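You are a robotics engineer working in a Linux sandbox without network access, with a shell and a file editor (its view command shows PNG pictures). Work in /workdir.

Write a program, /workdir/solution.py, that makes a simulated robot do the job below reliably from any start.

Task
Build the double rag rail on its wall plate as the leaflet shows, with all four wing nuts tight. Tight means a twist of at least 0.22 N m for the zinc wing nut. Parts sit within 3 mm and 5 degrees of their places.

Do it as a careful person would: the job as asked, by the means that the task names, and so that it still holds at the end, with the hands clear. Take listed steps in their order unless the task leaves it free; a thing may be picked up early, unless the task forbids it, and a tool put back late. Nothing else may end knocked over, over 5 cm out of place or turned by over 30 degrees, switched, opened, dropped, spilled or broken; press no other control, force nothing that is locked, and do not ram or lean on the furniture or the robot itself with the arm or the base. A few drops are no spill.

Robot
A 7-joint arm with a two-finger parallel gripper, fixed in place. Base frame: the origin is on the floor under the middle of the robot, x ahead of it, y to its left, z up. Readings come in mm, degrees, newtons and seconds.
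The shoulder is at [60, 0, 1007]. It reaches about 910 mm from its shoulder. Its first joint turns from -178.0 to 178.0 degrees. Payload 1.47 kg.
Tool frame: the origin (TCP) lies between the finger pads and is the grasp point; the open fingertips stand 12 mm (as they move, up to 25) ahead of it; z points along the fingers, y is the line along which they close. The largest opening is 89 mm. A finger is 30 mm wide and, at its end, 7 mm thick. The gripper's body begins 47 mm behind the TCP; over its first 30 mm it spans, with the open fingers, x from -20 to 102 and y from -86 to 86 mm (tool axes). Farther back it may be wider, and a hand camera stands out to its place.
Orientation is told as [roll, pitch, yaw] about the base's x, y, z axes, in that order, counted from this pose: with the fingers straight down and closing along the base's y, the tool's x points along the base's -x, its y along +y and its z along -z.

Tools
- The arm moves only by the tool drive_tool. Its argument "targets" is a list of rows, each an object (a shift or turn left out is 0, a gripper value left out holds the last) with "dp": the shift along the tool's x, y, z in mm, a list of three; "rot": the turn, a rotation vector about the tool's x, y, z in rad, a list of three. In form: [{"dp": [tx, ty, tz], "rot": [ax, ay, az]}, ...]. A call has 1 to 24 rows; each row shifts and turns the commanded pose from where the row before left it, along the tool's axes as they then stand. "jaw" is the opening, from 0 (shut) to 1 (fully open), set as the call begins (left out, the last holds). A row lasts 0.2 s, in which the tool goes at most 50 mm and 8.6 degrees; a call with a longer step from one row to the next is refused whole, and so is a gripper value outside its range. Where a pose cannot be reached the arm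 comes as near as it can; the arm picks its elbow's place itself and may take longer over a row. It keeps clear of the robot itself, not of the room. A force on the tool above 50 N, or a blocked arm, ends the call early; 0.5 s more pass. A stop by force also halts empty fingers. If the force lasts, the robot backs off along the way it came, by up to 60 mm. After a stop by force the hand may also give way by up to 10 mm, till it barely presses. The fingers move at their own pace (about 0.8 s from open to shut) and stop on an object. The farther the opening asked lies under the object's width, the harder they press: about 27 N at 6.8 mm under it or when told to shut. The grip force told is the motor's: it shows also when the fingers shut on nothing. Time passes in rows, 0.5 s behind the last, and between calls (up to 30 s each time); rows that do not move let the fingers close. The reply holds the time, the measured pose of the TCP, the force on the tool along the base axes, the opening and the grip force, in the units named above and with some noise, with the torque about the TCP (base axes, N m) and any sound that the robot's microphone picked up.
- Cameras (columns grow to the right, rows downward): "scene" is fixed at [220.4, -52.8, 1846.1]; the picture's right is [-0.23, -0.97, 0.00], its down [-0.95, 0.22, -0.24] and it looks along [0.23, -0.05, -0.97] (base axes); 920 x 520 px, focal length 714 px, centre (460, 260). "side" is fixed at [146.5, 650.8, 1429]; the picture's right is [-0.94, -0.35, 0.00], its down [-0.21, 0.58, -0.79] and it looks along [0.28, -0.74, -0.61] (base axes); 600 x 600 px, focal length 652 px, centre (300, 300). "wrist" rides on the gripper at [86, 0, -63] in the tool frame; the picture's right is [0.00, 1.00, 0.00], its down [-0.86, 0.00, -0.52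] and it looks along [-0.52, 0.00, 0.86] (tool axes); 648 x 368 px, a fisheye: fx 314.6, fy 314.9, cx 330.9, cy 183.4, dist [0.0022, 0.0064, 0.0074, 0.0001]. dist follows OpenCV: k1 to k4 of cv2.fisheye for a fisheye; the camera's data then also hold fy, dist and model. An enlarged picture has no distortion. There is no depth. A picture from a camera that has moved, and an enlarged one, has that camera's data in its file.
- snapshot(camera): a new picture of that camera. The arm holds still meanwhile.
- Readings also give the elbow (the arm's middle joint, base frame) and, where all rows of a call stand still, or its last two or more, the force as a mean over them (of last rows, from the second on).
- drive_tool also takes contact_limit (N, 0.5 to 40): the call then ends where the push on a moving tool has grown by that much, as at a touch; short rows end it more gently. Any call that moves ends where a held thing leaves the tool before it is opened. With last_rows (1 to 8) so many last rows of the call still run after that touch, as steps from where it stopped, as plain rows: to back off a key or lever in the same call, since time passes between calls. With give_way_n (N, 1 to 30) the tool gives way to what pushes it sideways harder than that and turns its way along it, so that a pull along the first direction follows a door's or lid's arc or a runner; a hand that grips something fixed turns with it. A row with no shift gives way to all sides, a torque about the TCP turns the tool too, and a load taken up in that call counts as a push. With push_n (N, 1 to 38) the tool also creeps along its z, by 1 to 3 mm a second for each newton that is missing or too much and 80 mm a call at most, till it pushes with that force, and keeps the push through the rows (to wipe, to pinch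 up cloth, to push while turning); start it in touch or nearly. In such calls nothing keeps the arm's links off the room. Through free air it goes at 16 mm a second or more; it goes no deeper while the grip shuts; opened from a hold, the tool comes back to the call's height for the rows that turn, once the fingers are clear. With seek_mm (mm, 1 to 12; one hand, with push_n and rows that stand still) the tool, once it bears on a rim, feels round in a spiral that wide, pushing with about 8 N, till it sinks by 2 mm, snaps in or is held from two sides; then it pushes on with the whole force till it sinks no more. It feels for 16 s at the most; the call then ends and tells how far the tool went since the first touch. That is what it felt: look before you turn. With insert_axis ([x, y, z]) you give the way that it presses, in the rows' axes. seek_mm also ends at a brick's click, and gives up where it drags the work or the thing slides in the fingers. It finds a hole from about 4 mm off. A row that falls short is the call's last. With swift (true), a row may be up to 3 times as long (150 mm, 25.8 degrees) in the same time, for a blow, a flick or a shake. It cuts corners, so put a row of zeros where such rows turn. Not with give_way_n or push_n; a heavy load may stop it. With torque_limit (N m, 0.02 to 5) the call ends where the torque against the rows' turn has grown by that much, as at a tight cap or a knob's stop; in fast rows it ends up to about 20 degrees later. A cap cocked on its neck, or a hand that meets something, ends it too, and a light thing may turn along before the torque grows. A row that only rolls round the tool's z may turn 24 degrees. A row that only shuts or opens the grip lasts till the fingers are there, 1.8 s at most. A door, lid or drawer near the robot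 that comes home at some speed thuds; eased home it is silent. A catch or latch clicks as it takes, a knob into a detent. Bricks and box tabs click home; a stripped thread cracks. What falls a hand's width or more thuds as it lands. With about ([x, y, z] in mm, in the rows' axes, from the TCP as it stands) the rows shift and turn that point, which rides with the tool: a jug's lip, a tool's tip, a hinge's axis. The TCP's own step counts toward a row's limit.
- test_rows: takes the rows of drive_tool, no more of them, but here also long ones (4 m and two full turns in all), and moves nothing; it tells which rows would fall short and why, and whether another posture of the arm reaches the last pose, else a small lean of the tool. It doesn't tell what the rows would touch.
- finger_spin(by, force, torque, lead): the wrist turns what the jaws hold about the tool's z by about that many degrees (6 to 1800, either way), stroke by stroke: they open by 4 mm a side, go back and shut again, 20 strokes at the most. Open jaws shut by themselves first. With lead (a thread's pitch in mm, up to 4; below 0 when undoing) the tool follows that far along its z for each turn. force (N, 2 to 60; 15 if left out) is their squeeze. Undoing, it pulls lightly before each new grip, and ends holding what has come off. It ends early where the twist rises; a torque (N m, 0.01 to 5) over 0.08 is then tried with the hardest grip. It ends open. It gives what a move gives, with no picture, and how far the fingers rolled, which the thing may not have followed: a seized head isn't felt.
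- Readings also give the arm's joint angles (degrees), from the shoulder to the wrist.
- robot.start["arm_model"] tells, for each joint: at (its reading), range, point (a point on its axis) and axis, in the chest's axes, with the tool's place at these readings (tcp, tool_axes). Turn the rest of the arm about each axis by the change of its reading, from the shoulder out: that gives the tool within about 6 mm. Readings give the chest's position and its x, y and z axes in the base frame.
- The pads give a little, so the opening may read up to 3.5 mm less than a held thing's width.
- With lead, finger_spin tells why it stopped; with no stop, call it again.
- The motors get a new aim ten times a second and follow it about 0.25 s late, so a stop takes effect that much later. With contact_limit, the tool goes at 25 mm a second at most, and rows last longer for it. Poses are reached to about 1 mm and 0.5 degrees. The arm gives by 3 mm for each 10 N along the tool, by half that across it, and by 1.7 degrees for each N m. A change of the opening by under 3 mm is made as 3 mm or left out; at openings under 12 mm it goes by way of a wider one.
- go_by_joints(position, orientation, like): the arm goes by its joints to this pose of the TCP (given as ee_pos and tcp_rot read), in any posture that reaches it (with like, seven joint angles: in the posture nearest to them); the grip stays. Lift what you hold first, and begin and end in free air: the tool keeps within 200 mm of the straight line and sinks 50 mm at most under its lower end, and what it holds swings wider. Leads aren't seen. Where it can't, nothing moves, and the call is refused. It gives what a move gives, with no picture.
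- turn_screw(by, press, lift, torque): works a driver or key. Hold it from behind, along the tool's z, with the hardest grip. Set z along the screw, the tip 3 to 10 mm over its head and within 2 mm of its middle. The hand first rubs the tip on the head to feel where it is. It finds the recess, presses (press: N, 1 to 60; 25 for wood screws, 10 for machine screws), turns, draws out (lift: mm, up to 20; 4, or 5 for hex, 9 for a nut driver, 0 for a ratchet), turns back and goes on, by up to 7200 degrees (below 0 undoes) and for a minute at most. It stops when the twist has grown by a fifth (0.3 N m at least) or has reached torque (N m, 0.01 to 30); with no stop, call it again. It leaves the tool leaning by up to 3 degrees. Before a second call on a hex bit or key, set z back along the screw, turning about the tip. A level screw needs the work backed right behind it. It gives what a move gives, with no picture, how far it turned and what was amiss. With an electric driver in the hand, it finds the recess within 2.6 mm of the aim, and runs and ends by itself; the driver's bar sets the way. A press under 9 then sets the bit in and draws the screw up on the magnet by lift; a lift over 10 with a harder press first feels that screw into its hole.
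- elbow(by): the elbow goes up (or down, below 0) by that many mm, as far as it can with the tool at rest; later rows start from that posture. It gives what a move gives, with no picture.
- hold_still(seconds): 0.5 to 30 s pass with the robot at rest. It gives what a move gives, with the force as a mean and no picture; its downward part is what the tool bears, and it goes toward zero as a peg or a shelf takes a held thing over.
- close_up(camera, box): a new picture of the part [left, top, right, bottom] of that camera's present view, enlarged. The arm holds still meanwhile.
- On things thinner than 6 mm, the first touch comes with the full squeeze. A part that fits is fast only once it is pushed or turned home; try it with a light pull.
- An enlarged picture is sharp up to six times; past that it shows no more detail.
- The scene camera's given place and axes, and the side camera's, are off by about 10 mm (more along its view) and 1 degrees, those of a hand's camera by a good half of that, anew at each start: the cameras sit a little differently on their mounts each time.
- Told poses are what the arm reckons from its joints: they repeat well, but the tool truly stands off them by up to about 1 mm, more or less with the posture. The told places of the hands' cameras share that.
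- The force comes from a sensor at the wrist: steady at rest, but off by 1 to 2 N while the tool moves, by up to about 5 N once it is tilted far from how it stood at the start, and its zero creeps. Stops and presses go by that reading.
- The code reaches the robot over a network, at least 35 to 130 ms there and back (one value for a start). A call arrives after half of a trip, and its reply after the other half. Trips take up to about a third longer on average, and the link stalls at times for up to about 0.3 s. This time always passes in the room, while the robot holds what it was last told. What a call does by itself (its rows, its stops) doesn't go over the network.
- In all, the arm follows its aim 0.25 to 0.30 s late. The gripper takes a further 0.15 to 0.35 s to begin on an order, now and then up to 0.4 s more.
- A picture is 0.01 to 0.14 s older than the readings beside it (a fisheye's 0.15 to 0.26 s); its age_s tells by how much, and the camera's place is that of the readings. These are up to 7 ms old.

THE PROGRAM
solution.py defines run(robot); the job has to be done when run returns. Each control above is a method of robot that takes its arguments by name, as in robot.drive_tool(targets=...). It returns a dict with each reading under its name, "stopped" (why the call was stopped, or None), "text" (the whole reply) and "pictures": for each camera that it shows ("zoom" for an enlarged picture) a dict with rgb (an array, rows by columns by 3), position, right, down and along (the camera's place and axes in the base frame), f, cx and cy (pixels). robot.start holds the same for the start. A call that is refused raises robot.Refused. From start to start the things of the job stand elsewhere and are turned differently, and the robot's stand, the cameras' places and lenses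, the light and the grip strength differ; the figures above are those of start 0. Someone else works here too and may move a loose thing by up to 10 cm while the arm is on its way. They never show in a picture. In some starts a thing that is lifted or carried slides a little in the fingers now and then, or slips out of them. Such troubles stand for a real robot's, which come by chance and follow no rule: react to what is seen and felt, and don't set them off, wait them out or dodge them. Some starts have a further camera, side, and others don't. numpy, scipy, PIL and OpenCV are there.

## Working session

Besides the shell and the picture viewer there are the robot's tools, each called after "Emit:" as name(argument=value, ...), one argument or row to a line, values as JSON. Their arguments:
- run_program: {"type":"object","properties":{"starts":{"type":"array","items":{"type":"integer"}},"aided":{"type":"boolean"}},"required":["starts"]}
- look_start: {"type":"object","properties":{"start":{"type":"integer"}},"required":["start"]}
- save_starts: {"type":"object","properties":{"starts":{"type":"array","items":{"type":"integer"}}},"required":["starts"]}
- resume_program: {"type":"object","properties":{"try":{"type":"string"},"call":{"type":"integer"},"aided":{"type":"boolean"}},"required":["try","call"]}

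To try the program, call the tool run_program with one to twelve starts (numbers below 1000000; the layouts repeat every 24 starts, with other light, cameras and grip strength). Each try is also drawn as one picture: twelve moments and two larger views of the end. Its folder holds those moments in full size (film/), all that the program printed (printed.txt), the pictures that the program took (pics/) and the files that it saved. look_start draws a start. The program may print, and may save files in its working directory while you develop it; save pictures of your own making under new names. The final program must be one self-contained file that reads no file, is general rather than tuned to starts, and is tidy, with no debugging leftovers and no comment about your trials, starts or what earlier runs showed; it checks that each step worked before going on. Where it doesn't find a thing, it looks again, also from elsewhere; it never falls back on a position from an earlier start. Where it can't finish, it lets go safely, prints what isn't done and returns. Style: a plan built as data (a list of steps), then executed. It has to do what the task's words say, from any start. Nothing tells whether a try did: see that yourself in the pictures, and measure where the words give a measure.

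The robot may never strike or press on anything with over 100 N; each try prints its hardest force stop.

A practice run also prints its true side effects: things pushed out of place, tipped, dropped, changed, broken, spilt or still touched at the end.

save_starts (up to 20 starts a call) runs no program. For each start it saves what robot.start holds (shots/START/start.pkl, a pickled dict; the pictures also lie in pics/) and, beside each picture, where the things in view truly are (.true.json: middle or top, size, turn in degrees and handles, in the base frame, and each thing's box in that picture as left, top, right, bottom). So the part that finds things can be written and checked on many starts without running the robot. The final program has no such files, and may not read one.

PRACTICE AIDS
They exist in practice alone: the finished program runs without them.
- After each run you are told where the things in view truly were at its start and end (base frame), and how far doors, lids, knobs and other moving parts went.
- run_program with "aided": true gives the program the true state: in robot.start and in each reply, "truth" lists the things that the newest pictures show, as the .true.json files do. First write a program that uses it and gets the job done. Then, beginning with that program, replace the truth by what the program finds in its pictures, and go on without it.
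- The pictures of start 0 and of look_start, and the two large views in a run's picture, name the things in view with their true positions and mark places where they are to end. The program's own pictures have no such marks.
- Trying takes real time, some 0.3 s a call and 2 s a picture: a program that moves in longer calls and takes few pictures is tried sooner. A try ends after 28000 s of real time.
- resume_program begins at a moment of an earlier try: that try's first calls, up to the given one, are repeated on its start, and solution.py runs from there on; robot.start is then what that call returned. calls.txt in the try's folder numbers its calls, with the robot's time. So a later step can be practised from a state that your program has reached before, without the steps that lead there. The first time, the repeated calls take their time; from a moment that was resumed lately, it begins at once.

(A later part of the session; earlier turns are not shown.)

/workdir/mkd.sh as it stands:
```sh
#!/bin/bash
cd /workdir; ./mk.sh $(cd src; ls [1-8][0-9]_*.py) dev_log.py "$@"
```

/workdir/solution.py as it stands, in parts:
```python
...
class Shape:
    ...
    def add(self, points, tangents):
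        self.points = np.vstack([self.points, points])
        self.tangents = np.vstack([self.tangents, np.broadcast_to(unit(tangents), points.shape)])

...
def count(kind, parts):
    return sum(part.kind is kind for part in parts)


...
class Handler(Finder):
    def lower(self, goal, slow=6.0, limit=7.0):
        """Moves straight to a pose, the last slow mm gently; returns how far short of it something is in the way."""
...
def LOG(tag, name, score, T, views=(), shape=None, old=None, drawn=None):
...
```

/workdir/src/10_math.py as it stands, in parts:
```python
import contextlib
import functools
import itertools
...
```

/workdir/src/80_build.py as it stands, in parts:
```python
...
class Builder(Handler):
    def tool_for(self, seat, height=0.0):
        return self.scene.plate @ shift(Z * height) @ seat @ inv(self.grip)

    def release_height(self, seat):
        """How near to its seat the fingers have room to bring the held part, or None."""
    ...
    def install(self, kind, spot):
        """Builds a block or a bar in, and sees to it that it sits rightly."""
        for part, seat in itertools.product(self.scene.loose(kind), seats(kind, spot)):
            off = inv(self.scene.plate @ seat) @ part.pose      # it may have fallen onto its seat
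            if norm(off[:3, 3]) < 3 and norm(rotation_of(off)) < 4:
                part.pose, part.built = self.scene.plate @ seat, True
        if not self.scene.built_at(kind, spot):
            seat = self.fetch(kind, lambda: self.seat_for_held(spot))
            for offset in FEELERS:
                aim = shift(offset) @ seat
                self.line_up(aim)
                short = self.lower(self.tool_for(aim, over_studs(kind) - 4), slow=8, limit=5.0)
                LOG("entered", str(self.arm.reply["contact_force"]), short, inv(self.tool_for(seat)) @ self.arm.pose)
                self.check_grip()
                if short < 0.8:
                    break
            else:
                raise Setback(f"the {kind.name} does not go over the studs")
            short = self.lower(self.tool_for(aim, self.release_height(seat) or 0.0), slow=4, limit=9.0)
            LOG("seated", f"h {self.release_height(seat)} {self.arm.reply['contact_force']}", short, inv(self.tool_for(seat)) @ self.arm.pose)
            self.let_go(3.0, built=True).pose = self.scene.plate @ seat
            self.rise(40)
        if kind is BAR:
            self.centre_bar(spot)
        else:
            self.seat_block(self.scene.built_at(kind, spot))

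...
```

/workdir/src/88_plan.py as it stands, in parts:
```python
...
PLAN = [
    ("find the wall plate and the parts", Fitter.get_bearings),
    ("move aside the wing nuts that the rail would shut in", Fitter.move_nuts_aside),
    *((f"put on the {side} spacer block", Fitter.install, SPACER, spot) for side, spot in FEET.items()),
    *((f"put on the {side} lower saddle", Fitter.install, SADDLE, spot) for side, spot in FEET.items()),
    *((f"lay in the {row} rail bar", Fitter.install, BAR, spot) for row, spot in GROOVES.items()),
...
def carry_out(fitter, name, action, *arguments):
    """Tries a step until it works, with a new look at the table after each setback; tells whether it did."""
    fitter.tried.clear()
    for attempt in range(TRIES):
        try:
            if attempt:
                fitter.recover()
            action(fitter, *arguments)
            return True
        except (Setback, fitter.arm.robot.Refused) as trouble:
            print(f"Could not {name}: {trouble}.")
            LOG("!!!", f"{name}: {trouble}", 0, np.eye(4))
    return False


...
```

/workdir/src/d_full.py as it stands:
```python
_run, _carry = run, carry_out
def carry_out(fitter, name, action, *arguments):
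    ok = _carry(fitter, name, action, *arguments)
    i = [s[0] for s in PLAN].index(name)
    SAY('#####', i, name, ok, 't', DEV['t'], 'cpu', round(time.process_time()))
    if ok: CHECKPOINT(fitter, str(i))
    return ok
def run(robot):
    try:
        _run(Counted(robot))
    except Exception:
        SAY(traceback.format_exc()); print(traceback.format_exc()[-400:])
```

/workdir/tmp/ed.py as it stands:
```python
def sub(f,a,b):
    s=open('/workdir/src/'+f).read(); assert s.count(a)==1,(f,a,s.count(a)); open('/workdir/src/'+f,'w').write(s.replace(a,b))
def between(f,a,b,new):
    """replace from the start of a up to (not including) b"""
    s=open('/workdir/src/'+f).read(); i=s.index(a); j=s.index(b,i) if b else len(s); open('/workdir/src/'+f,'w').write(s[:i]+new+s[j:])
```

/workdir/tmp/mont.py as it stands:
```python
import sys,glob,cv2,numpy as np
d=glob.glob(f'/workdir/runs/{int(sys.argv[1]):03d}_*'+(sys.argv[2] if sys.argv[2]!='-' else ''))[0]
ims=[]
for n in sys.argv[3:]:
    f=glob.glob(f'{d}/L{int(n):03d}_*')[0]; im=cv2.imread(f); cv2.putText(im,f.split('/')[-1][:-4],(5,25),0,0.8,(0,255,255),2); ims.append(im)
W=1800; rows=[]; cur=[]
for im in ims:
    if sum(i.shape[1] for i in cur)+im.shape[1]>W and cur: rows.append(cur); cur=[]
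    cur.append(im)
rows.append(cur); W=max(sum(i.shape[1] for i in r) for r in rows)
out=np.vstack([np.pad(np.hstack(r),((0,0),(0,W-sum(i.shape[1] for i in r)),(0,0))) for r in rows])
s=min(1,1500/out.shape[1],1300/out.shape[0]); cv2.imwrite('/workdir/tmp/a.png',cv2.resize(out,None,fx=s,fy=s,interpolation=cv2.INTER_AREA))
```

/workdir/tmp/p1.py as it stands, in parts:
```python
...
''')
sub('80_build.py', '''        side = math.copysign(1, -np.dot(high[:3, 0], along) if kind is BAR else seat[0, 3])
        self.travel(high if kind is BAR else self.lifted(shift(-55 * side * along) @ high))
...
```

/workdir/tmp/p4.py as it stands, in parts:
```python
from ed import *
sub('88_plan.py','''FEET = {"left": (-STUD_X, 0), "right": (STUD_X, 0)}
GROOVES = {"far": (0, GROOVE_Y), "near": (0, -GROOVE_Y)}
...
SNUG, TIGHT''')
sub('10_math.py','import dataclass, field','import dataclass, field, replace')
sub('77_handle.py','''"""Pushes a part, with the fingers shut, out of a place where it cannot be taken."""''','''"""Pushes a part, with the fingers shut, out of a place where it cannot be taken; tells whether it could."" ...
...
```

Emit:
resume_program(
  try="035_start58",
  call=311,
)

```text
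start 58: the program ran to its end; ended at 613 s after 137 calls; force stops 0; side effects: none; picture: runs/036_start58/film.png
truly, at the start (base frame, mm): wall plate middle [465.0, 396.0, 791.0], turned 138.0 degrees; spacer block middle [167.0, 630.0, 759.0], turned -141.0 degrees; lower saddle middle [287.0, 683.0, 756.0], turned 13.0 degrees; upper clamp middle [146.0, 487.0, 756.0], turned -35.0 degrees; steel strap middle [113.0, 555.0, 760.0], turned -45.0 degrees; rail bar middle [269.0, 250.0, 751.0], turned 134.0 degrees; spacer block middle [740.0, 142.0, 753.0], turned 166.0 degrees; lower saddle middle [593.0, 264.0, 756.0], turned -45.0 degrees; upper clamp middle [606.0, 214.0, 756.0], turned 136.0 degrees; steel strap middle [584.0, 79.0, 760.0], turned -45.0 degrees; rail bar middle [321.0, 290.0, 760.0], turned -45.0 degrees; zinc wing nut middle [357.0, 343.0, 757.0], turned -17.0 degrees; zinc wing nut middle [50.0, 566.0, 748.0], turned -147.0 degrees; zinc wing nut middle [404.0, 304.0, 757.0], turned -7.0 degrees; zinc wing nut middle [500.0, 51.0, 750.0], turned 132.0 degrees; rail board middle [399.0, 367.0, 749.0], turned -45.0 degrees
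truly, at the end (base frame, mm): wall plate middle [465.0, 396.0, 791.0], turned 138.0 degrees; spacer block middle [384.0, 470.0, 780.0], turned 138.0 degrees; lower saddle middle [548.0, 323.0, 797.0], turned -42.0 degrees; upper clamp middle [548.0, 323.0, 813.0], turned -42.0 degrees; steel strap middle [113.0, 555.0, 760.0], turned -45.0 degrees; rail bar middle [452.0, 382.0, 805.0], turned -42.0 degrees; spacer block middle [547.0, 324.0, 780.0], turned -42.0 degrees; lower saddle middle [384.0, 469.0, 797.0], turned -42.0 degrees; upper clamp middle [384.0, 470.0, 813.0], turned 138.0 degrees; steel strap middle [584.0, 79.0, 760.0], turned -45.0 degrees; rail bar middle [479.0, 412.0, 805.0], turned 138.0 degrees; zinc wing nut middle [357.0, 343.0, 757.0], turned -17.0 degrees; zinc wing nut middle [50.0, 566.0, 748.0], turned -147.0 degrees; zinc wing nut middle [404.0, 304.0, 757.0], turned -7.0 degrees; zinc wing nut middle [500.0, 51.0, 750.0], turned 132.0 degrees; rail board middle [399.0, 367.0, 749.0], turned -45.0 degrees
```

```bash
cd /workdir; cut -c1-200 runs/036_start58/log.txt; python3 tmp/mont.py 036 start58 $(grep -E '^ *[0-9]+ c[0-9]+ t[0-9]+ (plate|cap)' runs/036_start58/log.txt | awk '{print $1}' | head -9)
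```

```text
  1 c312 t0 grasp open 28 width 16 bite 9.0 polar [391.  48. 778.   0.  -0.  87.] 0.00 [-0.   0.  18.1] [   0.  -180.     0.1]
  2 c317 t444 hover rail bar 0.83 [322.  290.1 759.9] [  0.2   0.3 -45.2] moved [ 0.7 -0.7 -0.2] [ 0.3  0.3 -0. ]
  3 c321 t453 shut width 15.9 force 23.3 [-0.4, -0.2, -0.1] 0.00 [ 1.1  0.1 16.6] [  -0.  -179.9    0.5]
  4 c325 t458 cap unmoved 0.91 0.91 [-2.2  0.1  1.4] [0. 0. 0.]
  5 c329 t464 cap unmoved 0.91 0.91 [-1.9  0.1  1.3] [0. 0. 0.]
  6 c330 t464 plate  0.73 [465.3 396.9 749. ] [  0.1  -0.1 -41.9] moved [-0.1 -0.1  0.1] [ 0.  0. -0.]
  7 c338 t475 entered [-0.3, 0.0, -1.0] 0.00 [  0.1  -0.6 -36.6] [ 0.   0.2 -0.3]
  8 c339 t479 seated h 0.0 [-0.2, -0.5, 1.8] 0.00 [-0.1 -0.4 -1.5] [ 0.  -0.  -0.3]
  9 c346 t486 plate  0.72 [465.2 397.1 749.1] [  0.1  -0.1 -41.9] moved [-0.1  0.1  0.1] [-0. -0.  0.]
 10 c351 t490 plate  0.75 [465.7 397.1 749. ] [  0.1  -0.1 -41.9] moved [ 0.5  0.1 -0.1] [ 0.   0.  -0.1]
 11 c352 t490 bar shade 0.39 0.33 [-0.4  0.1 -0. ] [0. 0. 0.]
##### 6 lay in the far rail bar True t 490.5 cpu 3
== checkpoint 6 call 352
 12 c353 t490 grasp open 28 width 16 bite 9.0 polar [326.  50. 769.   0.  -0.  84.] 0.00 [-0.   0.  18.1] [  -0.  -180.     0.1]
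 13 c358 t499 hover rail bar 0.80 [269.6 250.  750.7] [  0.2   0.3 -46.1] moved [ 1.  -1.  -0.3] [0.3 0.3 0. ]
 14 c362 t508 shut width 15.9 force 23.0 [-0.8, 0.1, 0.2] 0.00 [ 1.6 -0.3 17.3] [ -0.3 179.9  -0.3]
 15 c366 t512 cap unmoved 0.89 0.89 [-3.1  0.1  1.3] [0. 0. 0.]
 16 c370 t519 cap unmoved 0.90 0.90 [-2.5  0.1  1.1] [0. 0. 0.]
 17 c371 t519 plate  0.76 [465.3 396.9 748.9] [  0.1  -0.1 -42. ] moved [-0.4 -0.3 -0.1] [-0.  0. -0.]
 18 c375 t524 entered [-0.2, -0.1, -0.8] 0.00 [  0.1  -0.1 -37.4] [ 0.1 -0.1 -0.1]
 19 c376 t528 seated h 0.0 [-0.1, -0.3, 0.2] 0.00 [ 0.1 -0.4 -1.3] [ 0.1 -0.  -0.1]
 20 c383 t536 plate  0.86 [465.4 397.1 749.1] [  0.1  -0.1 -41.8] moved [0.1 0.2 0.2] [ 0.  -0.   0.1]
 21 c388 t539 plate  0.88 [465.4 397.1 749.1] [  0.1  -0.1 -41.9] moved [0.1 0.  0. ] [ 0.  0. -0.]
 22 c389 t539 bar shade 0.38 0.38 [-0.3  0.2  0. ] [0. 0. 0.]
##### 7 lay in the near rail bar True t 539.4 cpu 4
== checkpoint 7 call 389
 23 c390 t539 grasp open 38 width 26 bite 7.0 polar [586.  21. 782.  -0.  -1.  24.] 0.00 [ 0.  -0.  25.3] [-180.   -0.    0.]
 24 c394 t544 hover upper clamp 0.75 [605.9 214.9 756.8] [ 0.2 -0.9 45.8] moved [-0.1  0.1 -0.2] [ 0.5 -0.2  0.1]
 25 c398 t552 shut width 26.1 force 22.9 [-0.1, 0.0, 0.2] 0.00 [-0.4  0.2 24.5] [-179.9    0.4    1. ]
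 26 c402 t557 held upper clamp 0.78 [-1.1 -0.1 25.7] [-179.8    0.2   -0.5] moved [-0.7 -0.3  1.2] [ 0.2 -1.   0.1]
 27 c406 t561 held upper clamp 0.76 [-1.  -0.1 25.7] [-179.7    0.2   -0.6] moved [ 0.  -0.  -0.1] [ 0.1 -0.   0. ]
 28 c407 t561 plate  0.69 [465.2 397.3 748.9] [  0.1  -0.1 -41.8] moved [-0.2  0.2 -0.2] [ 0. -0.  0.]
 29 c411 t567 entered [-0.2, -0.1, -0.4] 0.00 [  0.6  -0.1 -25.4] [-0.2  0.1  0.2]
 30 c412 t569 seated h 4.0 [-0.6, -0.2, -0.3] 0.00 [ 0.6 -0.1 -3.8] [-0.2  0.2  0.2]
 31 c417 t574 check upper clamp 0.84 [ 0.5 -0.2  0.5] [ 0.2 -0.1 -0.1]
##### 8 put on the left upper clamp True t 573.9 cpu 6
== checkpoint 8 call 417
 32 c418 t574 grasp open 38 width 26 bite 7.0 polar [495.  80. 782.   1.  -0. -25.] 0.00 [ 0.   0.  25.3] [-180.   -0.    0.]
 33 c422 t579 hover upper clamp 0.78 [145.6 487.6 756.6] [ 0.7 -0.3 54.8] moved [-0.2  0.2 -0.1] [ 0.2 -0.6  0. ]
 34 c426 t587 shut width 26.1 force 22.3 [-0.1, 0.2, 0.2] 0.00 [ 0.1 -0.4 25.1] [179.8   0.5  -0.9]
 35 c430 t592 held upper clamp 0.77 [-0.7 -0.  25.8] [179.4   0.1   0.2] moved [-0.7  0.4  0.7] [-0.5 -0.7 -0.2]
 36 c434 t596 held upper clamp 0.75 [-0.6 -0.  25.7] [179.3   0.1   0.1] moved [ 0.1 -0.  -0. ] [-0.1  0.1 -0. ]
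 37 c435 t596 plate  0.70 [465.4 396.9 748.7] [  0.2  -0.1 -41.9] moved [ 0.2 -0.3 -0.3] [ 0.  -0.  -0.1]
 38 c439 t602 entered [-0.5, -0.1, -0.2] 0.00 [  0.6  -0.7 -25.5] [-0.   0.1 -0.3]
 39 c440 t605 seated h 4.0 [-0.2, -0.1, -0.2] 0.00 [ 0.2 -0.2 -3.4] [-0.   0.  -0.3]
 40 c445 t609 check upper clamp 0.83 [0.4 0.3 0.9] [0.1 0.2 0.4]
##### 9 put on the right upper clamp True t 609.2 cpu 7
== checkpoint 9 call 445
```

View /workdir/tmp/a.png

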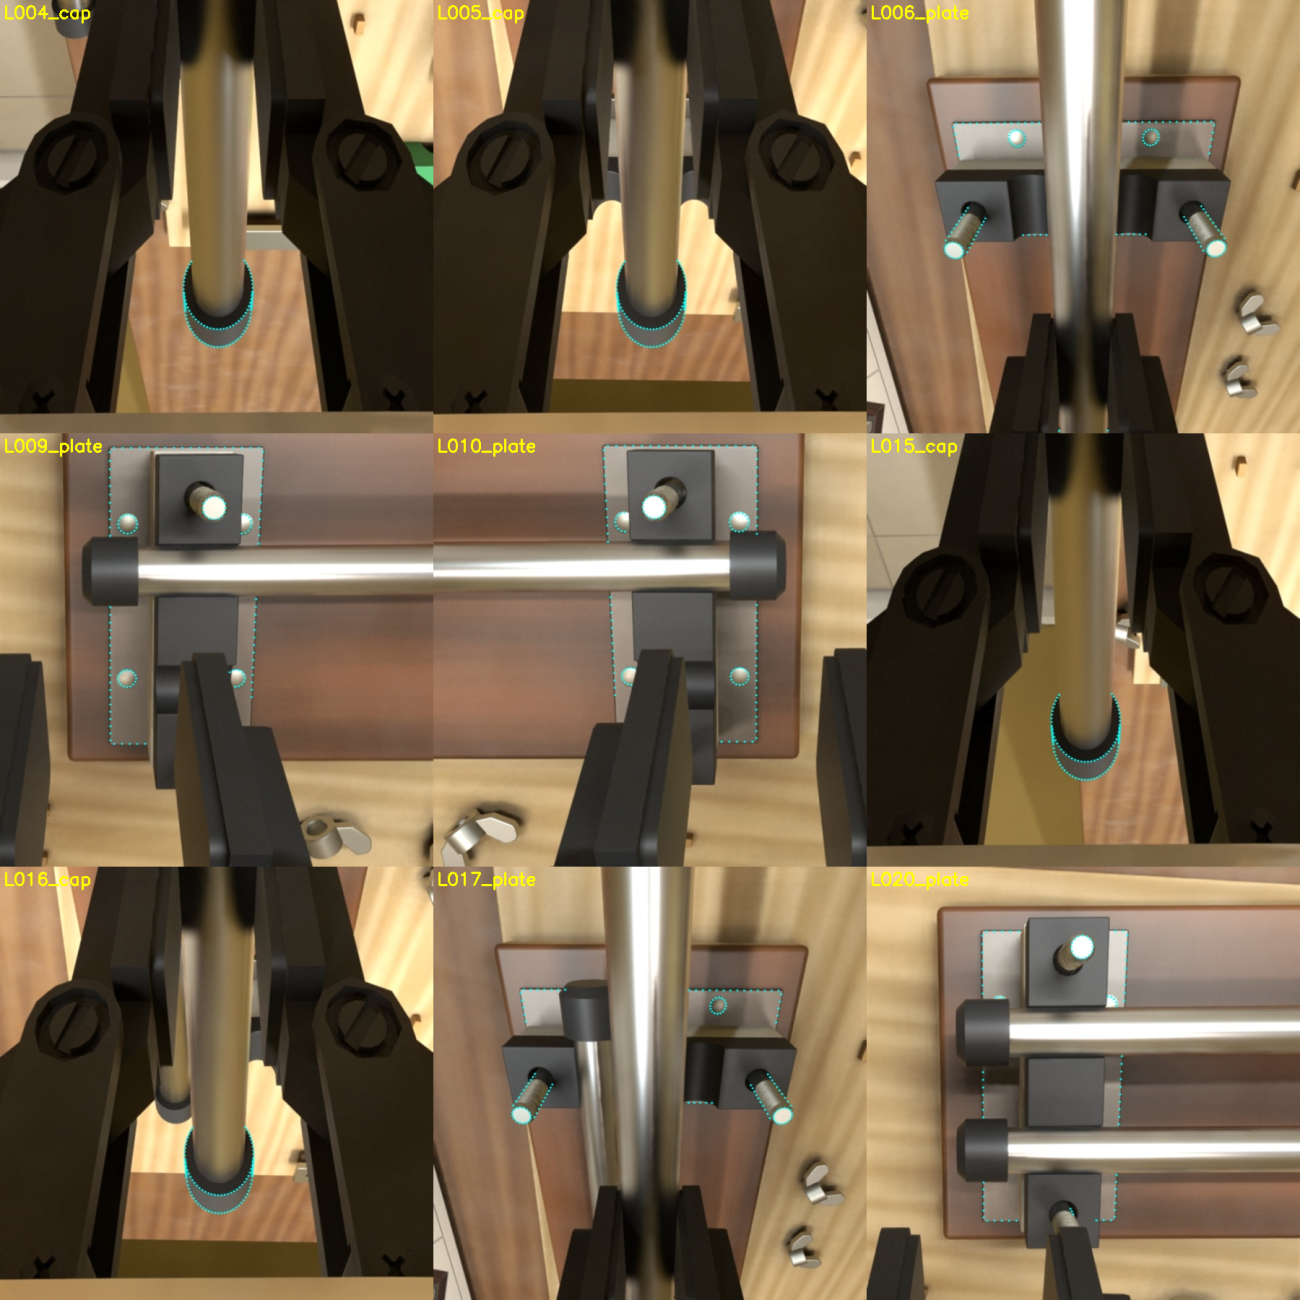

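```bash
cd /workdir; cat src/20_shape.py src/50_map.py; cat mk.sh; awk 'length>120 && !/LOG\(/ {print FILENAME": "FNR": "length}' src/[1-8][0-9]_*.py
```

```text
# ---------------------------------------------------------------------------
# Shapes: what a part's edges look like, and what it hides
# ---------------------------------------------------------------------------

def spokes(axis, count):
    t = np.arange(count) * 2 * math.pi / count
    u, v = frame(None, axis, X + Y + Z)[:3, :2].T
    return np.outer(np.cos(t), u) + np.outer(np.sin(t), v)


class Solid:
    """A convex body."""

    def __init__(self, corners, normals):
        self.corners, self.normals, self.offsets = corners, normals, (corners @ normals.T).max(0)


class Shape:
    """Samples along sharp edges, round rods (whose outline depends on the view) and convex solids."""

    def __init__(self, step):
        self.step = step
        self.points, self.tangents = np.zeros((0, 3)), np.zeros((0, 3))
        self.rods, self.solids = [], []

    def add(self, points, tangents):
        self.points = np.vstack([self.points, points])
        self.tangents = np.vstack([self.tangents, np.broadcast_to(unit(tangents), points.shape)])

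    def spread(self, a, b):
        n = max(1, round(norm(b - a) / self.step))
        return a + np.outer((np.arange(n) + 0.5) / n, b - a)

    def line(self, a, b):
        self.add(self.spread(a, b), b - a)

    def loop(self, outline):
        for i, corner in enumerate(outline):
            self.line(outline[i - 1], corner)

    def ring(self, centre, axis, radius):
        out = spokes(axis, max(16, round(3 * math.pi * radius / self.step)))
        self.add(centre + radius * out, np.cross(axis, out))

    def solid(self, outline, extent):
        """A convex outline drawn out along a vector."""
        sides = unit(np.cross(np.roll(outline, -1, 0) - outline, extent))
        sides *= np.sign(np.sum(sides * (outline - outline.mean(0)), 1))[:, None]
        normals = np.vstack([sides, unit(extent), -unit(extent)])
        self.solids.append(Solid(np.vstack([outline, outline + extent]), normals))

    def prism(self, outline, extent, creases=None):
        """The edges of an outline drawn out along a vector; creases lists its sharp corners."""
        self.loop(outline)
        self.loop(outline + extent)
        for corner in outline if creases is None else outline[list(creases)]:
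            self.line(corner, corner + extent)

    def box(self, low, high, edges=True):
        (x0, y0, z0), (x1, y1, z1) = low, high
        outline = np.array([[x0, y0, z0], [x1, y0, z0], [x1, y1, z0], [x0, y1, z0]], float)
        self.solid(outline, Z * (z1 - z0))
        if edges:
            self.prism(outline, Z * (z1 - z0))

    def rod(self, a, b, radius):
        self.rods.append((self.spread(a, b), unit(b - a), radius))
        self.solid(a + radius * spokes(b - a, 16), b - a)

    def edges_from(self, eye):
        """The edge samples and their tangents, as seen from a point in the shape's frame."""
        points, tangents = [self.points], [self.tangents]
        for spine, axis, radius in self.rods:
            across = eye - spine[0] - axis * np.dot(eye - spine[0], axis)
            k = min(radius / max(norm(across), 1e-6), 1.0)
            for side in (-1, 1):
                points.append(spine + radius * (k * unit(across)
                                                + side * math.sqrt(1 - k * k) * np.cross(axis, unit(across))))
                tangents.append(np.broadcast_to(axis, spine.shape))
        return np.vstack(points), np.vstack(tangents)

    def skin(self):
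        """Points on the sides of the solids."""
        def between(a, b):
            return np.linspace(a, b, 2 + int(np.max(norm(b - a, axis=-1)) / 2.5))

        sides = (between(*np.split(solid.corners, 2)) for solid in self.solids)
        return np.vstack([between(side, np.roll(side, 1, axis=1))[:-1].reshape(-1, 3) for side in sides])

    def solids_at(self, T):
        return [Solid(apply(T, solid.corners), solid.normals @ T[:3, :3].T) for solid in self.solids]


def hidden(points, solids, eye):
    """Which of the points lie in one of the solids, or behind it as seen from the eye."""
    result = np.zeros(len(points), bool)
    for solid in solids:
        rate = (eye - points) @ solid.normals.T
        at = (solid.offsets - 0.15 - points @ solid.normals.T) / np.where(np.abs(rate) < 1e-9, 1e-9, rate)
        result |= np.where(rate < 0, at, 0).max(1, initial=0) < np.where(rate >= 0, at, 1).min(1, initial=1)
    return result


def corners(size):
    return np.array(list(itertools.product((-0.5, 0.5), repeat=3))) * size


def box_distance(points, T, size):
    """How far each point is from a box; below 0 within it."""
    out = np.abs((points - T[:3, 3]) @ T[:3, :3]) - np.divide(size, 2)
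    return norm(np.maximum(out, 0), axis=1) + np.minimum(out.max(1), 0)


def box_points(low, high, step):
    """Points on the faces of a box."""
    axes = [np.linspace(a, b, 1 + math.ceil(abs(b - a) / step)) for a, b in zip(low, high)]
    grid = np.stack(np.meshgrid(*axes), -1).reshape(-1, 3)
    return grid[np.any(np.isclose(grid, low) | np.isclose(grid, high), axis=1)]


# ---------------------------------------------------------------------------
# Finding things on a map of the table, seen from above
# ---------------------------------------------------------------------------

class Chart:
    """A grid of square cells laid level in the base frame, with its middle at the origin of a pose."""

    def __init__(self, T, size, cell):
        self.T, self.cell = T, cell
        self.shape = (round(size[1] / cell), round(size[0] / cell))
        self.middle = (np.array(self.shape[::-1]) - 1) / 2
        self.points = self.place(np.stack(np.indices(self.shape)[::-1], -1))

    def place(self, px):
        flat = (np.asarray(px) - self.middle) * self.cell
        return apply(self.T, np.concatenate([flat, np.zeros_like(flat[..., :1])], -1))

    def pixels(self, points):
        return apply(inv(self.T), points)[..., :2] / self.cell + self.middle

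    def paint(self, image, points, value, grow=0.0):
        """Fills the outline of the points, grown by so many mm."""
        hull = cv2.convexHull(self.pixels(points).round().astype(np.int32))
        cv2.fillConvexPoly(image, hull, value)
        if grow:
            cv2.polylines(image, [hull], True, value, max(1, round(2 * grow / self.cell)))

    def matches(self, layers, rate, angles, apart, count, border=cv2.BORDER_CONSTANT):
        """The best places for a pattern, as (score, pose).

        rate(mean) gives the pattern's score everywhere; mean(layer, x, y, length, width) is that
        layer's mean over a rectangle in the pattern's own frame.
        """
        side = int(math.hypot(*self.shape))
        top, top_angle = np.full(self.shape, -1e9, np.float32), np.zeros(self.shape)
        for angle in angles:
            warp = cv2.getRotationMatrix2D(tuple(self.middle), angle, 1.0)
            warp[:, 2] += side / 2 - self.middle
            turned = [cv2.warpAffine(layer, warp, (side, side), borderMode=border) for layer in layers]

            def mean(layer, x, y, length, width):
                box = cv2.blur(turned[layer], tuple(round(n / self.cell) // 2 * 2 + 1 for n in (length, width)))
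                return np.roll(box, (-round(y / self.cell), -round(x / self.cell)), (0, 1))

            score = cv2.warpAffine(rate(mean), warp, self.shape[::-1], flags=cv2.WARP_INVERSE_MAP | cv2.INTER_LINEAR)
            top_angle[score > top] = angle
            top = np.maximum(top, score)
        found = []
        for _ in range(count):
            row, column = np.unravel_index(top.argmax(), self.shape)
            T = shift(self.place([column, row])) @ turn(Z * (heading(self.T[:3, 0]) + top_angle[row, column]))
            found.append((float(top[row, column]), T))
            self.paint(top, apply(T, corners(apart)), -1e9)
        return found


def contrast(mean, layer, length, width, band):
    """How much more of a layer lies in a rectangle than in a band round it."""
    inner, outer = length * width, (length + 2 * band) * (width + 2 * band)
    inside = mean(layer, 0, 0, length, width)
    return inside - (mean(layer, 0, 0, length + 2 * band, width + 2 * band) * outer - inside * inner) / (outer - inner)


def hues(rgb):
    """Colours as green over red, blue over green, and brightness, all in logarithms."""
    red, green, blue = np.moveaxis(np.log(rgb + 3.0), -1, 0)
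    return np.stack([green - red, blue - green, green], -1)


def likeness(hue, model, tolerance):
    return np.exp(-0.5 * np.sum(((hue - model) / tolerance) ** 2, -1)).astype(np.float32)


TABLE_HUE = np.array([-0.12, 0.0, -0.37])     # measured from the board's, as are all hues below
WOOD_TOLERANCE = np.array([0.045, 0.08, 0.4])


def find_board(view, around):
    """The likeliest pose of the board before a point: a light patch of its size in the darker table top."""
    chart = Chart(shift([around[0] + 350, around[1], BOARD_Z]), (1200, 1800), 8.0)
    hue = hues(view.sample(cv2.blur(view.rgb, (5, 5)), view.pixels(chart.points)))
    seen = view.shows(chart.points.reshape(-1, 3)).reshape(chart.shape)
    cv2.setRNGSeed(0)
    _, _, shades = cv2.kmeans((hue[seen] / WOOD_TOLERANCE).astype(np.float32), 20, None,
                              (cv2.TERM_CRITERIA_MAX_ITER, 20, 0), 2, cv2.KMEANS_PP_CENTERS)
    length, width = BOARD_SIZE[:2]

    def rate(mean):
        light = np.maximum(contrast(mean, 0, length, width, 16) + contrast(mean, 0, length, width, 48), 0)
        dark = np.maximum(-contrast(mean, 1, length, width, 16) - contrast(mean, 1, length, width, 48), 0)
        return np.sqrt(light * dark) + light / 4

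    found = []
    for shade in shades * WOOD_TOLERANCE:
        layers = [likeness(hue, shade + offset, WOOD_TOLERANCE) * seen for offset in (0, TABLE_HUE)]
        found += chart.matches(layers, rate, np.arange(0, 180, 3.0), (0, 0, 0), 1)
    return max(found, key=lambda match: match[0])


def mosaic(chart, views):
    """The chart's colours, each cell from the view that looks most steeply on it, and which cells are seen."""
    points = chart.points.reshape(-1, 3)
    steepness = np.array([unit(view.camera[:3, 3] - points)[:, 2] * view.shows(points) for view in views])
    colours = np.array([view.sample(view.rgb, view.pixels(chart.points)).reshape(-1, 3) for view in views])
    rgb = colours[steepness.argmax(0), np.arange(len(points))]
    return rgb.reshape(*chart.shape, 3), steepness.max(0).reshape(chart.shape) > 0


def ramp(values, low, high):
    return np.clip((values - low) / (high - low), 0, 1).astype(np.float32)


def disc(diameter):
    return cv2.getStructuringElement(cv2.MORPH_ELLIPSE, (round(diameter) // 2 * 2 + 1,) * 2)


class Survey:
    """The board and the table round it, sorted by colour."""

    def __init__(self, views, board):
        self.chart = chart = Chart(board @ shift([0, 30, 5]), (1200, 560), 1.5)
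        rgb, seen = mosaic(chart, views)
        local = apply(inv(board), chart.points)[..., :2]
        beyond = (np.abs(local) - BOARD_SIZE[:2] / 2).max(-1)
        hue = hues(rgb)
        hue -= np.median(hue[seen & (beyond < -10)], 0)
        tint = (hue[..., 0] - TABLE_HUE[0] * (beyond > 3)).astype(np.float32)
        self.green = ramp(hue[..., 0], 0.28, 0.4)
        self.dark = ramp(hue[..., 2], -0.15, -0.55)
        self.cloth = (hue[..., 1] < -0.4) & (hue[..., 0] < 0.15) & seen
        self.bulky = self.big_patches(((tint > 0.15) | self.cloth | ~seen) & (local[..., 1] > 0) & (beyond > 8))
        self.bulky &= local[..., 1] > BOARD_SIZE[1] / 2
        self.steel = ramp(tint, 0.04, 0.1) * (1 - self.green)
        self.table_edge = self.near_edge(1 - ramp(tint, 0.05, 0.12))
        free = seen & (cv2.dilate(self.bulky, disc(7)) == 0) & (np.abs(local[..., 0]) < 540)
        free &= apply(inv(self.table_edge), chart.points)[..., 1] > 1
        sheen = cv2.morphologyEx(cv2.blur(tint * free, (5, 5)), cv2.MORPH_OPEN, disc(41))
        self.grey = ramp(tint - np.maximum(cv2.blur(sheen, (9, 9)), 0), 0.04, 0.1) * (1 - self.green) * free
        self.green *= free
        steps = cv2.morphologyEx(hue[..., 2].astype(np.float32), cv2.MORPH_GRADIENT, disc(3))
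        self.busy = ramp(steps, 0.12, 0.35) * free * np.where(np.abs(beyond) < 4, 0.4, 1).astype(np.float32)

    @staticmethod
    def big_patches(mask):
        """The parts of a mask that are wider than any part of the kit, with their small holes filled."""
        _, labels, stats, _ = cv2.connectedComponentsWithStats((~mask).astype(np.uint8), connectivity=4)
        filled = (mask | (stats[labels, cv2.CC_STAT_AREA] < 9000)).astype(np.uint8)
        return cv2.dilate(cv2.morphologyEx(filled, cv2.MORPH_OPEN, disc(36)), disc(11)) & filled

    def near_edge(self, wood):
        def rate(mean):
            return mean(0, 0, 12, 900, 21) - mean(0, 0, -12, 900, 21)

        local = apply(inv(self.chart.T), self.chart.points)
        wood[(local[..., 1] > -150) | (np.abs(local[..., 0]) > 450)] = 1
        return self.chart.matches([wood], rate, np.arange(-6, 6.1, 0.5), (0, 0, 0), 1, cv2.BORDER_REPLICATE)[0][1]

    def clutter(self):
        """The height to keep above: big things behind the board are taken to rise steeply from their rims."""
        cloth = cv2.dilate(self.cloth.astype(np.uint8), disc(9)) > 0
        rise = [np.minimum(2.2 * self.chart.cell * cv2.distanceTransform(mask, cv2.DIST_L2, 5), top)
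                for mask, top in ((self.bulky, 80), (self.bulky & ~cloth, 270))]
        return TABLE_Z + np.maximum(*rise)

    def plate(self):
        def rate(mean):
            feet = [mean(0, x, 0, 50, 110) for x in (-STUD_X, STUD_X)]
            return np.minimum(*feet) - mean(0, 0, 0, 150, 110) + contrast(mean, 1, *PLATE_SIZE[:2], 10)

        _, T = self.chart.matches([self.steel, self.dark], rate, np.arange(0, 180, 2.0), (0, 0, 0), 1)[0]
        return shift(Z * (BOARD_Z - T[2, 3])) @ T

    def strike(self, points, views):
        """Leaves a thing that is accounted for out of all further searches."""
        eye = min((view.camera[:3, 3] for view in views), key=lambda place: norm(place - points.mean(0)))
        cast = eye + (points - eye) * ((self.chart.T[2, 3] - eye[2]) / (points[:, 2:] - eye[2]))
        for layer in (self.green, self.grey, self.busy):
            self.chart.paint(layer, np.vstack([points, cast]), 0.0, 2.5)

    def spots(self, colour, count):
        """Where things of this colour seem to lie, as level poses."""
        def block(mean):
            return contrast(mean, 0, 112, 24, 9)

        def bar(mean):
            caps = np.minimum(mean(1, -CAP_X, 0, 12, 14), mean(1, CAP_X, 0, 12, 14))
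            return contrast(mean, 0, 290, 9, 12) * (0.5 + 0.5 * caps)

        def small(mean):
            grey, busy = (np.maximum(contrast(mean, layer, 36, 21, 8), 0) for layer in (0, 1))
            return np.sqrt(grey * busy)

        layers, rate, step, apart, least = {
            "green": ([self.green], block, 5, (150, 36, 0), 0.3),
            "black": ([self.grey * self.dark], block, 5, (150, 36, 0), 0.3),
            "pale": ([self.grey * (1 - self.dark)], block, 5, (150, 36, 0), 0.3),
            "capped": ([self.grey, self.dark], bar, 1.5, (400, 30, 0), 0.25),
            "small": ([self.grey, self.busy], small, 30, (56, 40, 0), 0.12)}[colour]
        return [T for score, T in self.chart.matches(layers, rate, np.arange(0, 180, step), apart, count)
                if score > least]


#!/bin/bash
cd /workdir/src; cat "$@" > ../solution.py; python3 -m py_compile ../solution.py
```

```bash
cd /workdir/tmp; cat > p2.py <<'EOF'
from ed import *
sub('10_math.py', 'import contextlib\n', '''"""Builds the double rag rail on its wall plate and tightens its four wing nuts.

All seeing is done with the camera on the hand: a map of the table shows where things lie, and the
edges of their known shapes, fitted to close views, give their poses. PLAN, at the end, lists the
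steps in the leaflet's order. Each step checks its own result; after a setback the hand is freed,
the table is looked at anew and the step is tried again.
"""

import contextlib
''')
sub('80_build.py', '''            short = self.lower(self.tool_for(aim, self.release_height(seat) or 0.0), slow=4, limit=9.0)
''', '''            self.lower(self.tool_for(aim, self.release_height(seat) or 0.0), slow=4, limit=9.0)
''')
sub('80_build.py', '''{self.arm.reply['contact_force']}", short, inv''', '''{self.arm.reply['contact_force']}", 0, inv''')
sub('88_plan.py', '''        except (Setback, fitter.arm.robot.Refused) as trouble:
''', '''        except (Setback, fitter.arm.robot.Refused, ValueError) as trouble:
''')
sub('88_plan.py', '''            LOG("!!!", f"{name}: {trouble}", 0, np.eye(4))
''', '''            LOG("!!!", f"{name}: {trouble}" + (traceback.format_exc() if isinstance(trouble, ValueError) else ""), 0, np.eye(4))
''')
EOF
python3 p2.py; cd ..
cat > mkf.sh <<'EOF'
#!/bin/bash
cd /workdir/src; cat [1-8][0-9]_*.py | grep -v '^ *LOG(' > ../solution.py; cd ..; python3 tmp/lint.py solution.py
EOF
chmod +x mkf.sh
cat > tmp/lint.py <<'EOF'
import ast,sys,builtins,collections,re
src=open(sys.argv[1]).read(); tree=ast.parse(src)
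words=collections.Counter(re.findall(r'[A-Za-z_]\w*',src))
defined=set(dir(builtins))
for n in ast.walk(tree):
    if isinstance(n,(ast.FunctionDef,ast.ClassDef)):
        defined.add(n.name)
        if words[n.name]<2 and n.name!='run': print('unused def',n.name)
    elif isinstance(n,ast.arg): defined.add(n.arg)
    elif isinstance(n,ast.Name) and isinstance(n.ctx,ast.Store): defined.add(n.id)
    elif isinstance(n,ast.alias):
        defined.add(n.asname or n.name)
        if words[n.asname or n.name]<2: print('unused import',n.name)
    elif isinstance(n,ast.ExceptHandler) and n.name: defined.add(n.name)
for n in ast.walk(tree):
    if isinstance(n,ast.Name) and n.id not in defined: print('undefined',n.id,n.lineno)
    if isinstance(n,ast.FunctionDef):
        st={m.id for m in ast.walk(n) if isinstance(m,ast.Name) and isinstance(m.ctx,ast.Store)}|{a.arg for a in n.args.args}
        ld={m.id for m in ast.walk(n) if isinstance(m,ast.Name) and isinstance(m.ctx,ast.Load)}
        for v in st-ld-{'_','self'}: print('unused local',n.name,v)
for n in tree.body:
    if isinstance(n,ast.Assign):
        for m in ast.walk(n.targets[0]):
            if isinstance(m,ast.Name) and words[m.id]<2: print('unused const',m.id)
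for i,l in enumerate(src.split('\n'),1):
    if len(l)>120: print('long',i)
print('lines',src.count('\n'), 'LOG' in src)
EOF
./mkf.sh; cp solution.py tmp/final_a.py; ./mkd.sh d_full.py
```

```text
lines 2167 False
```

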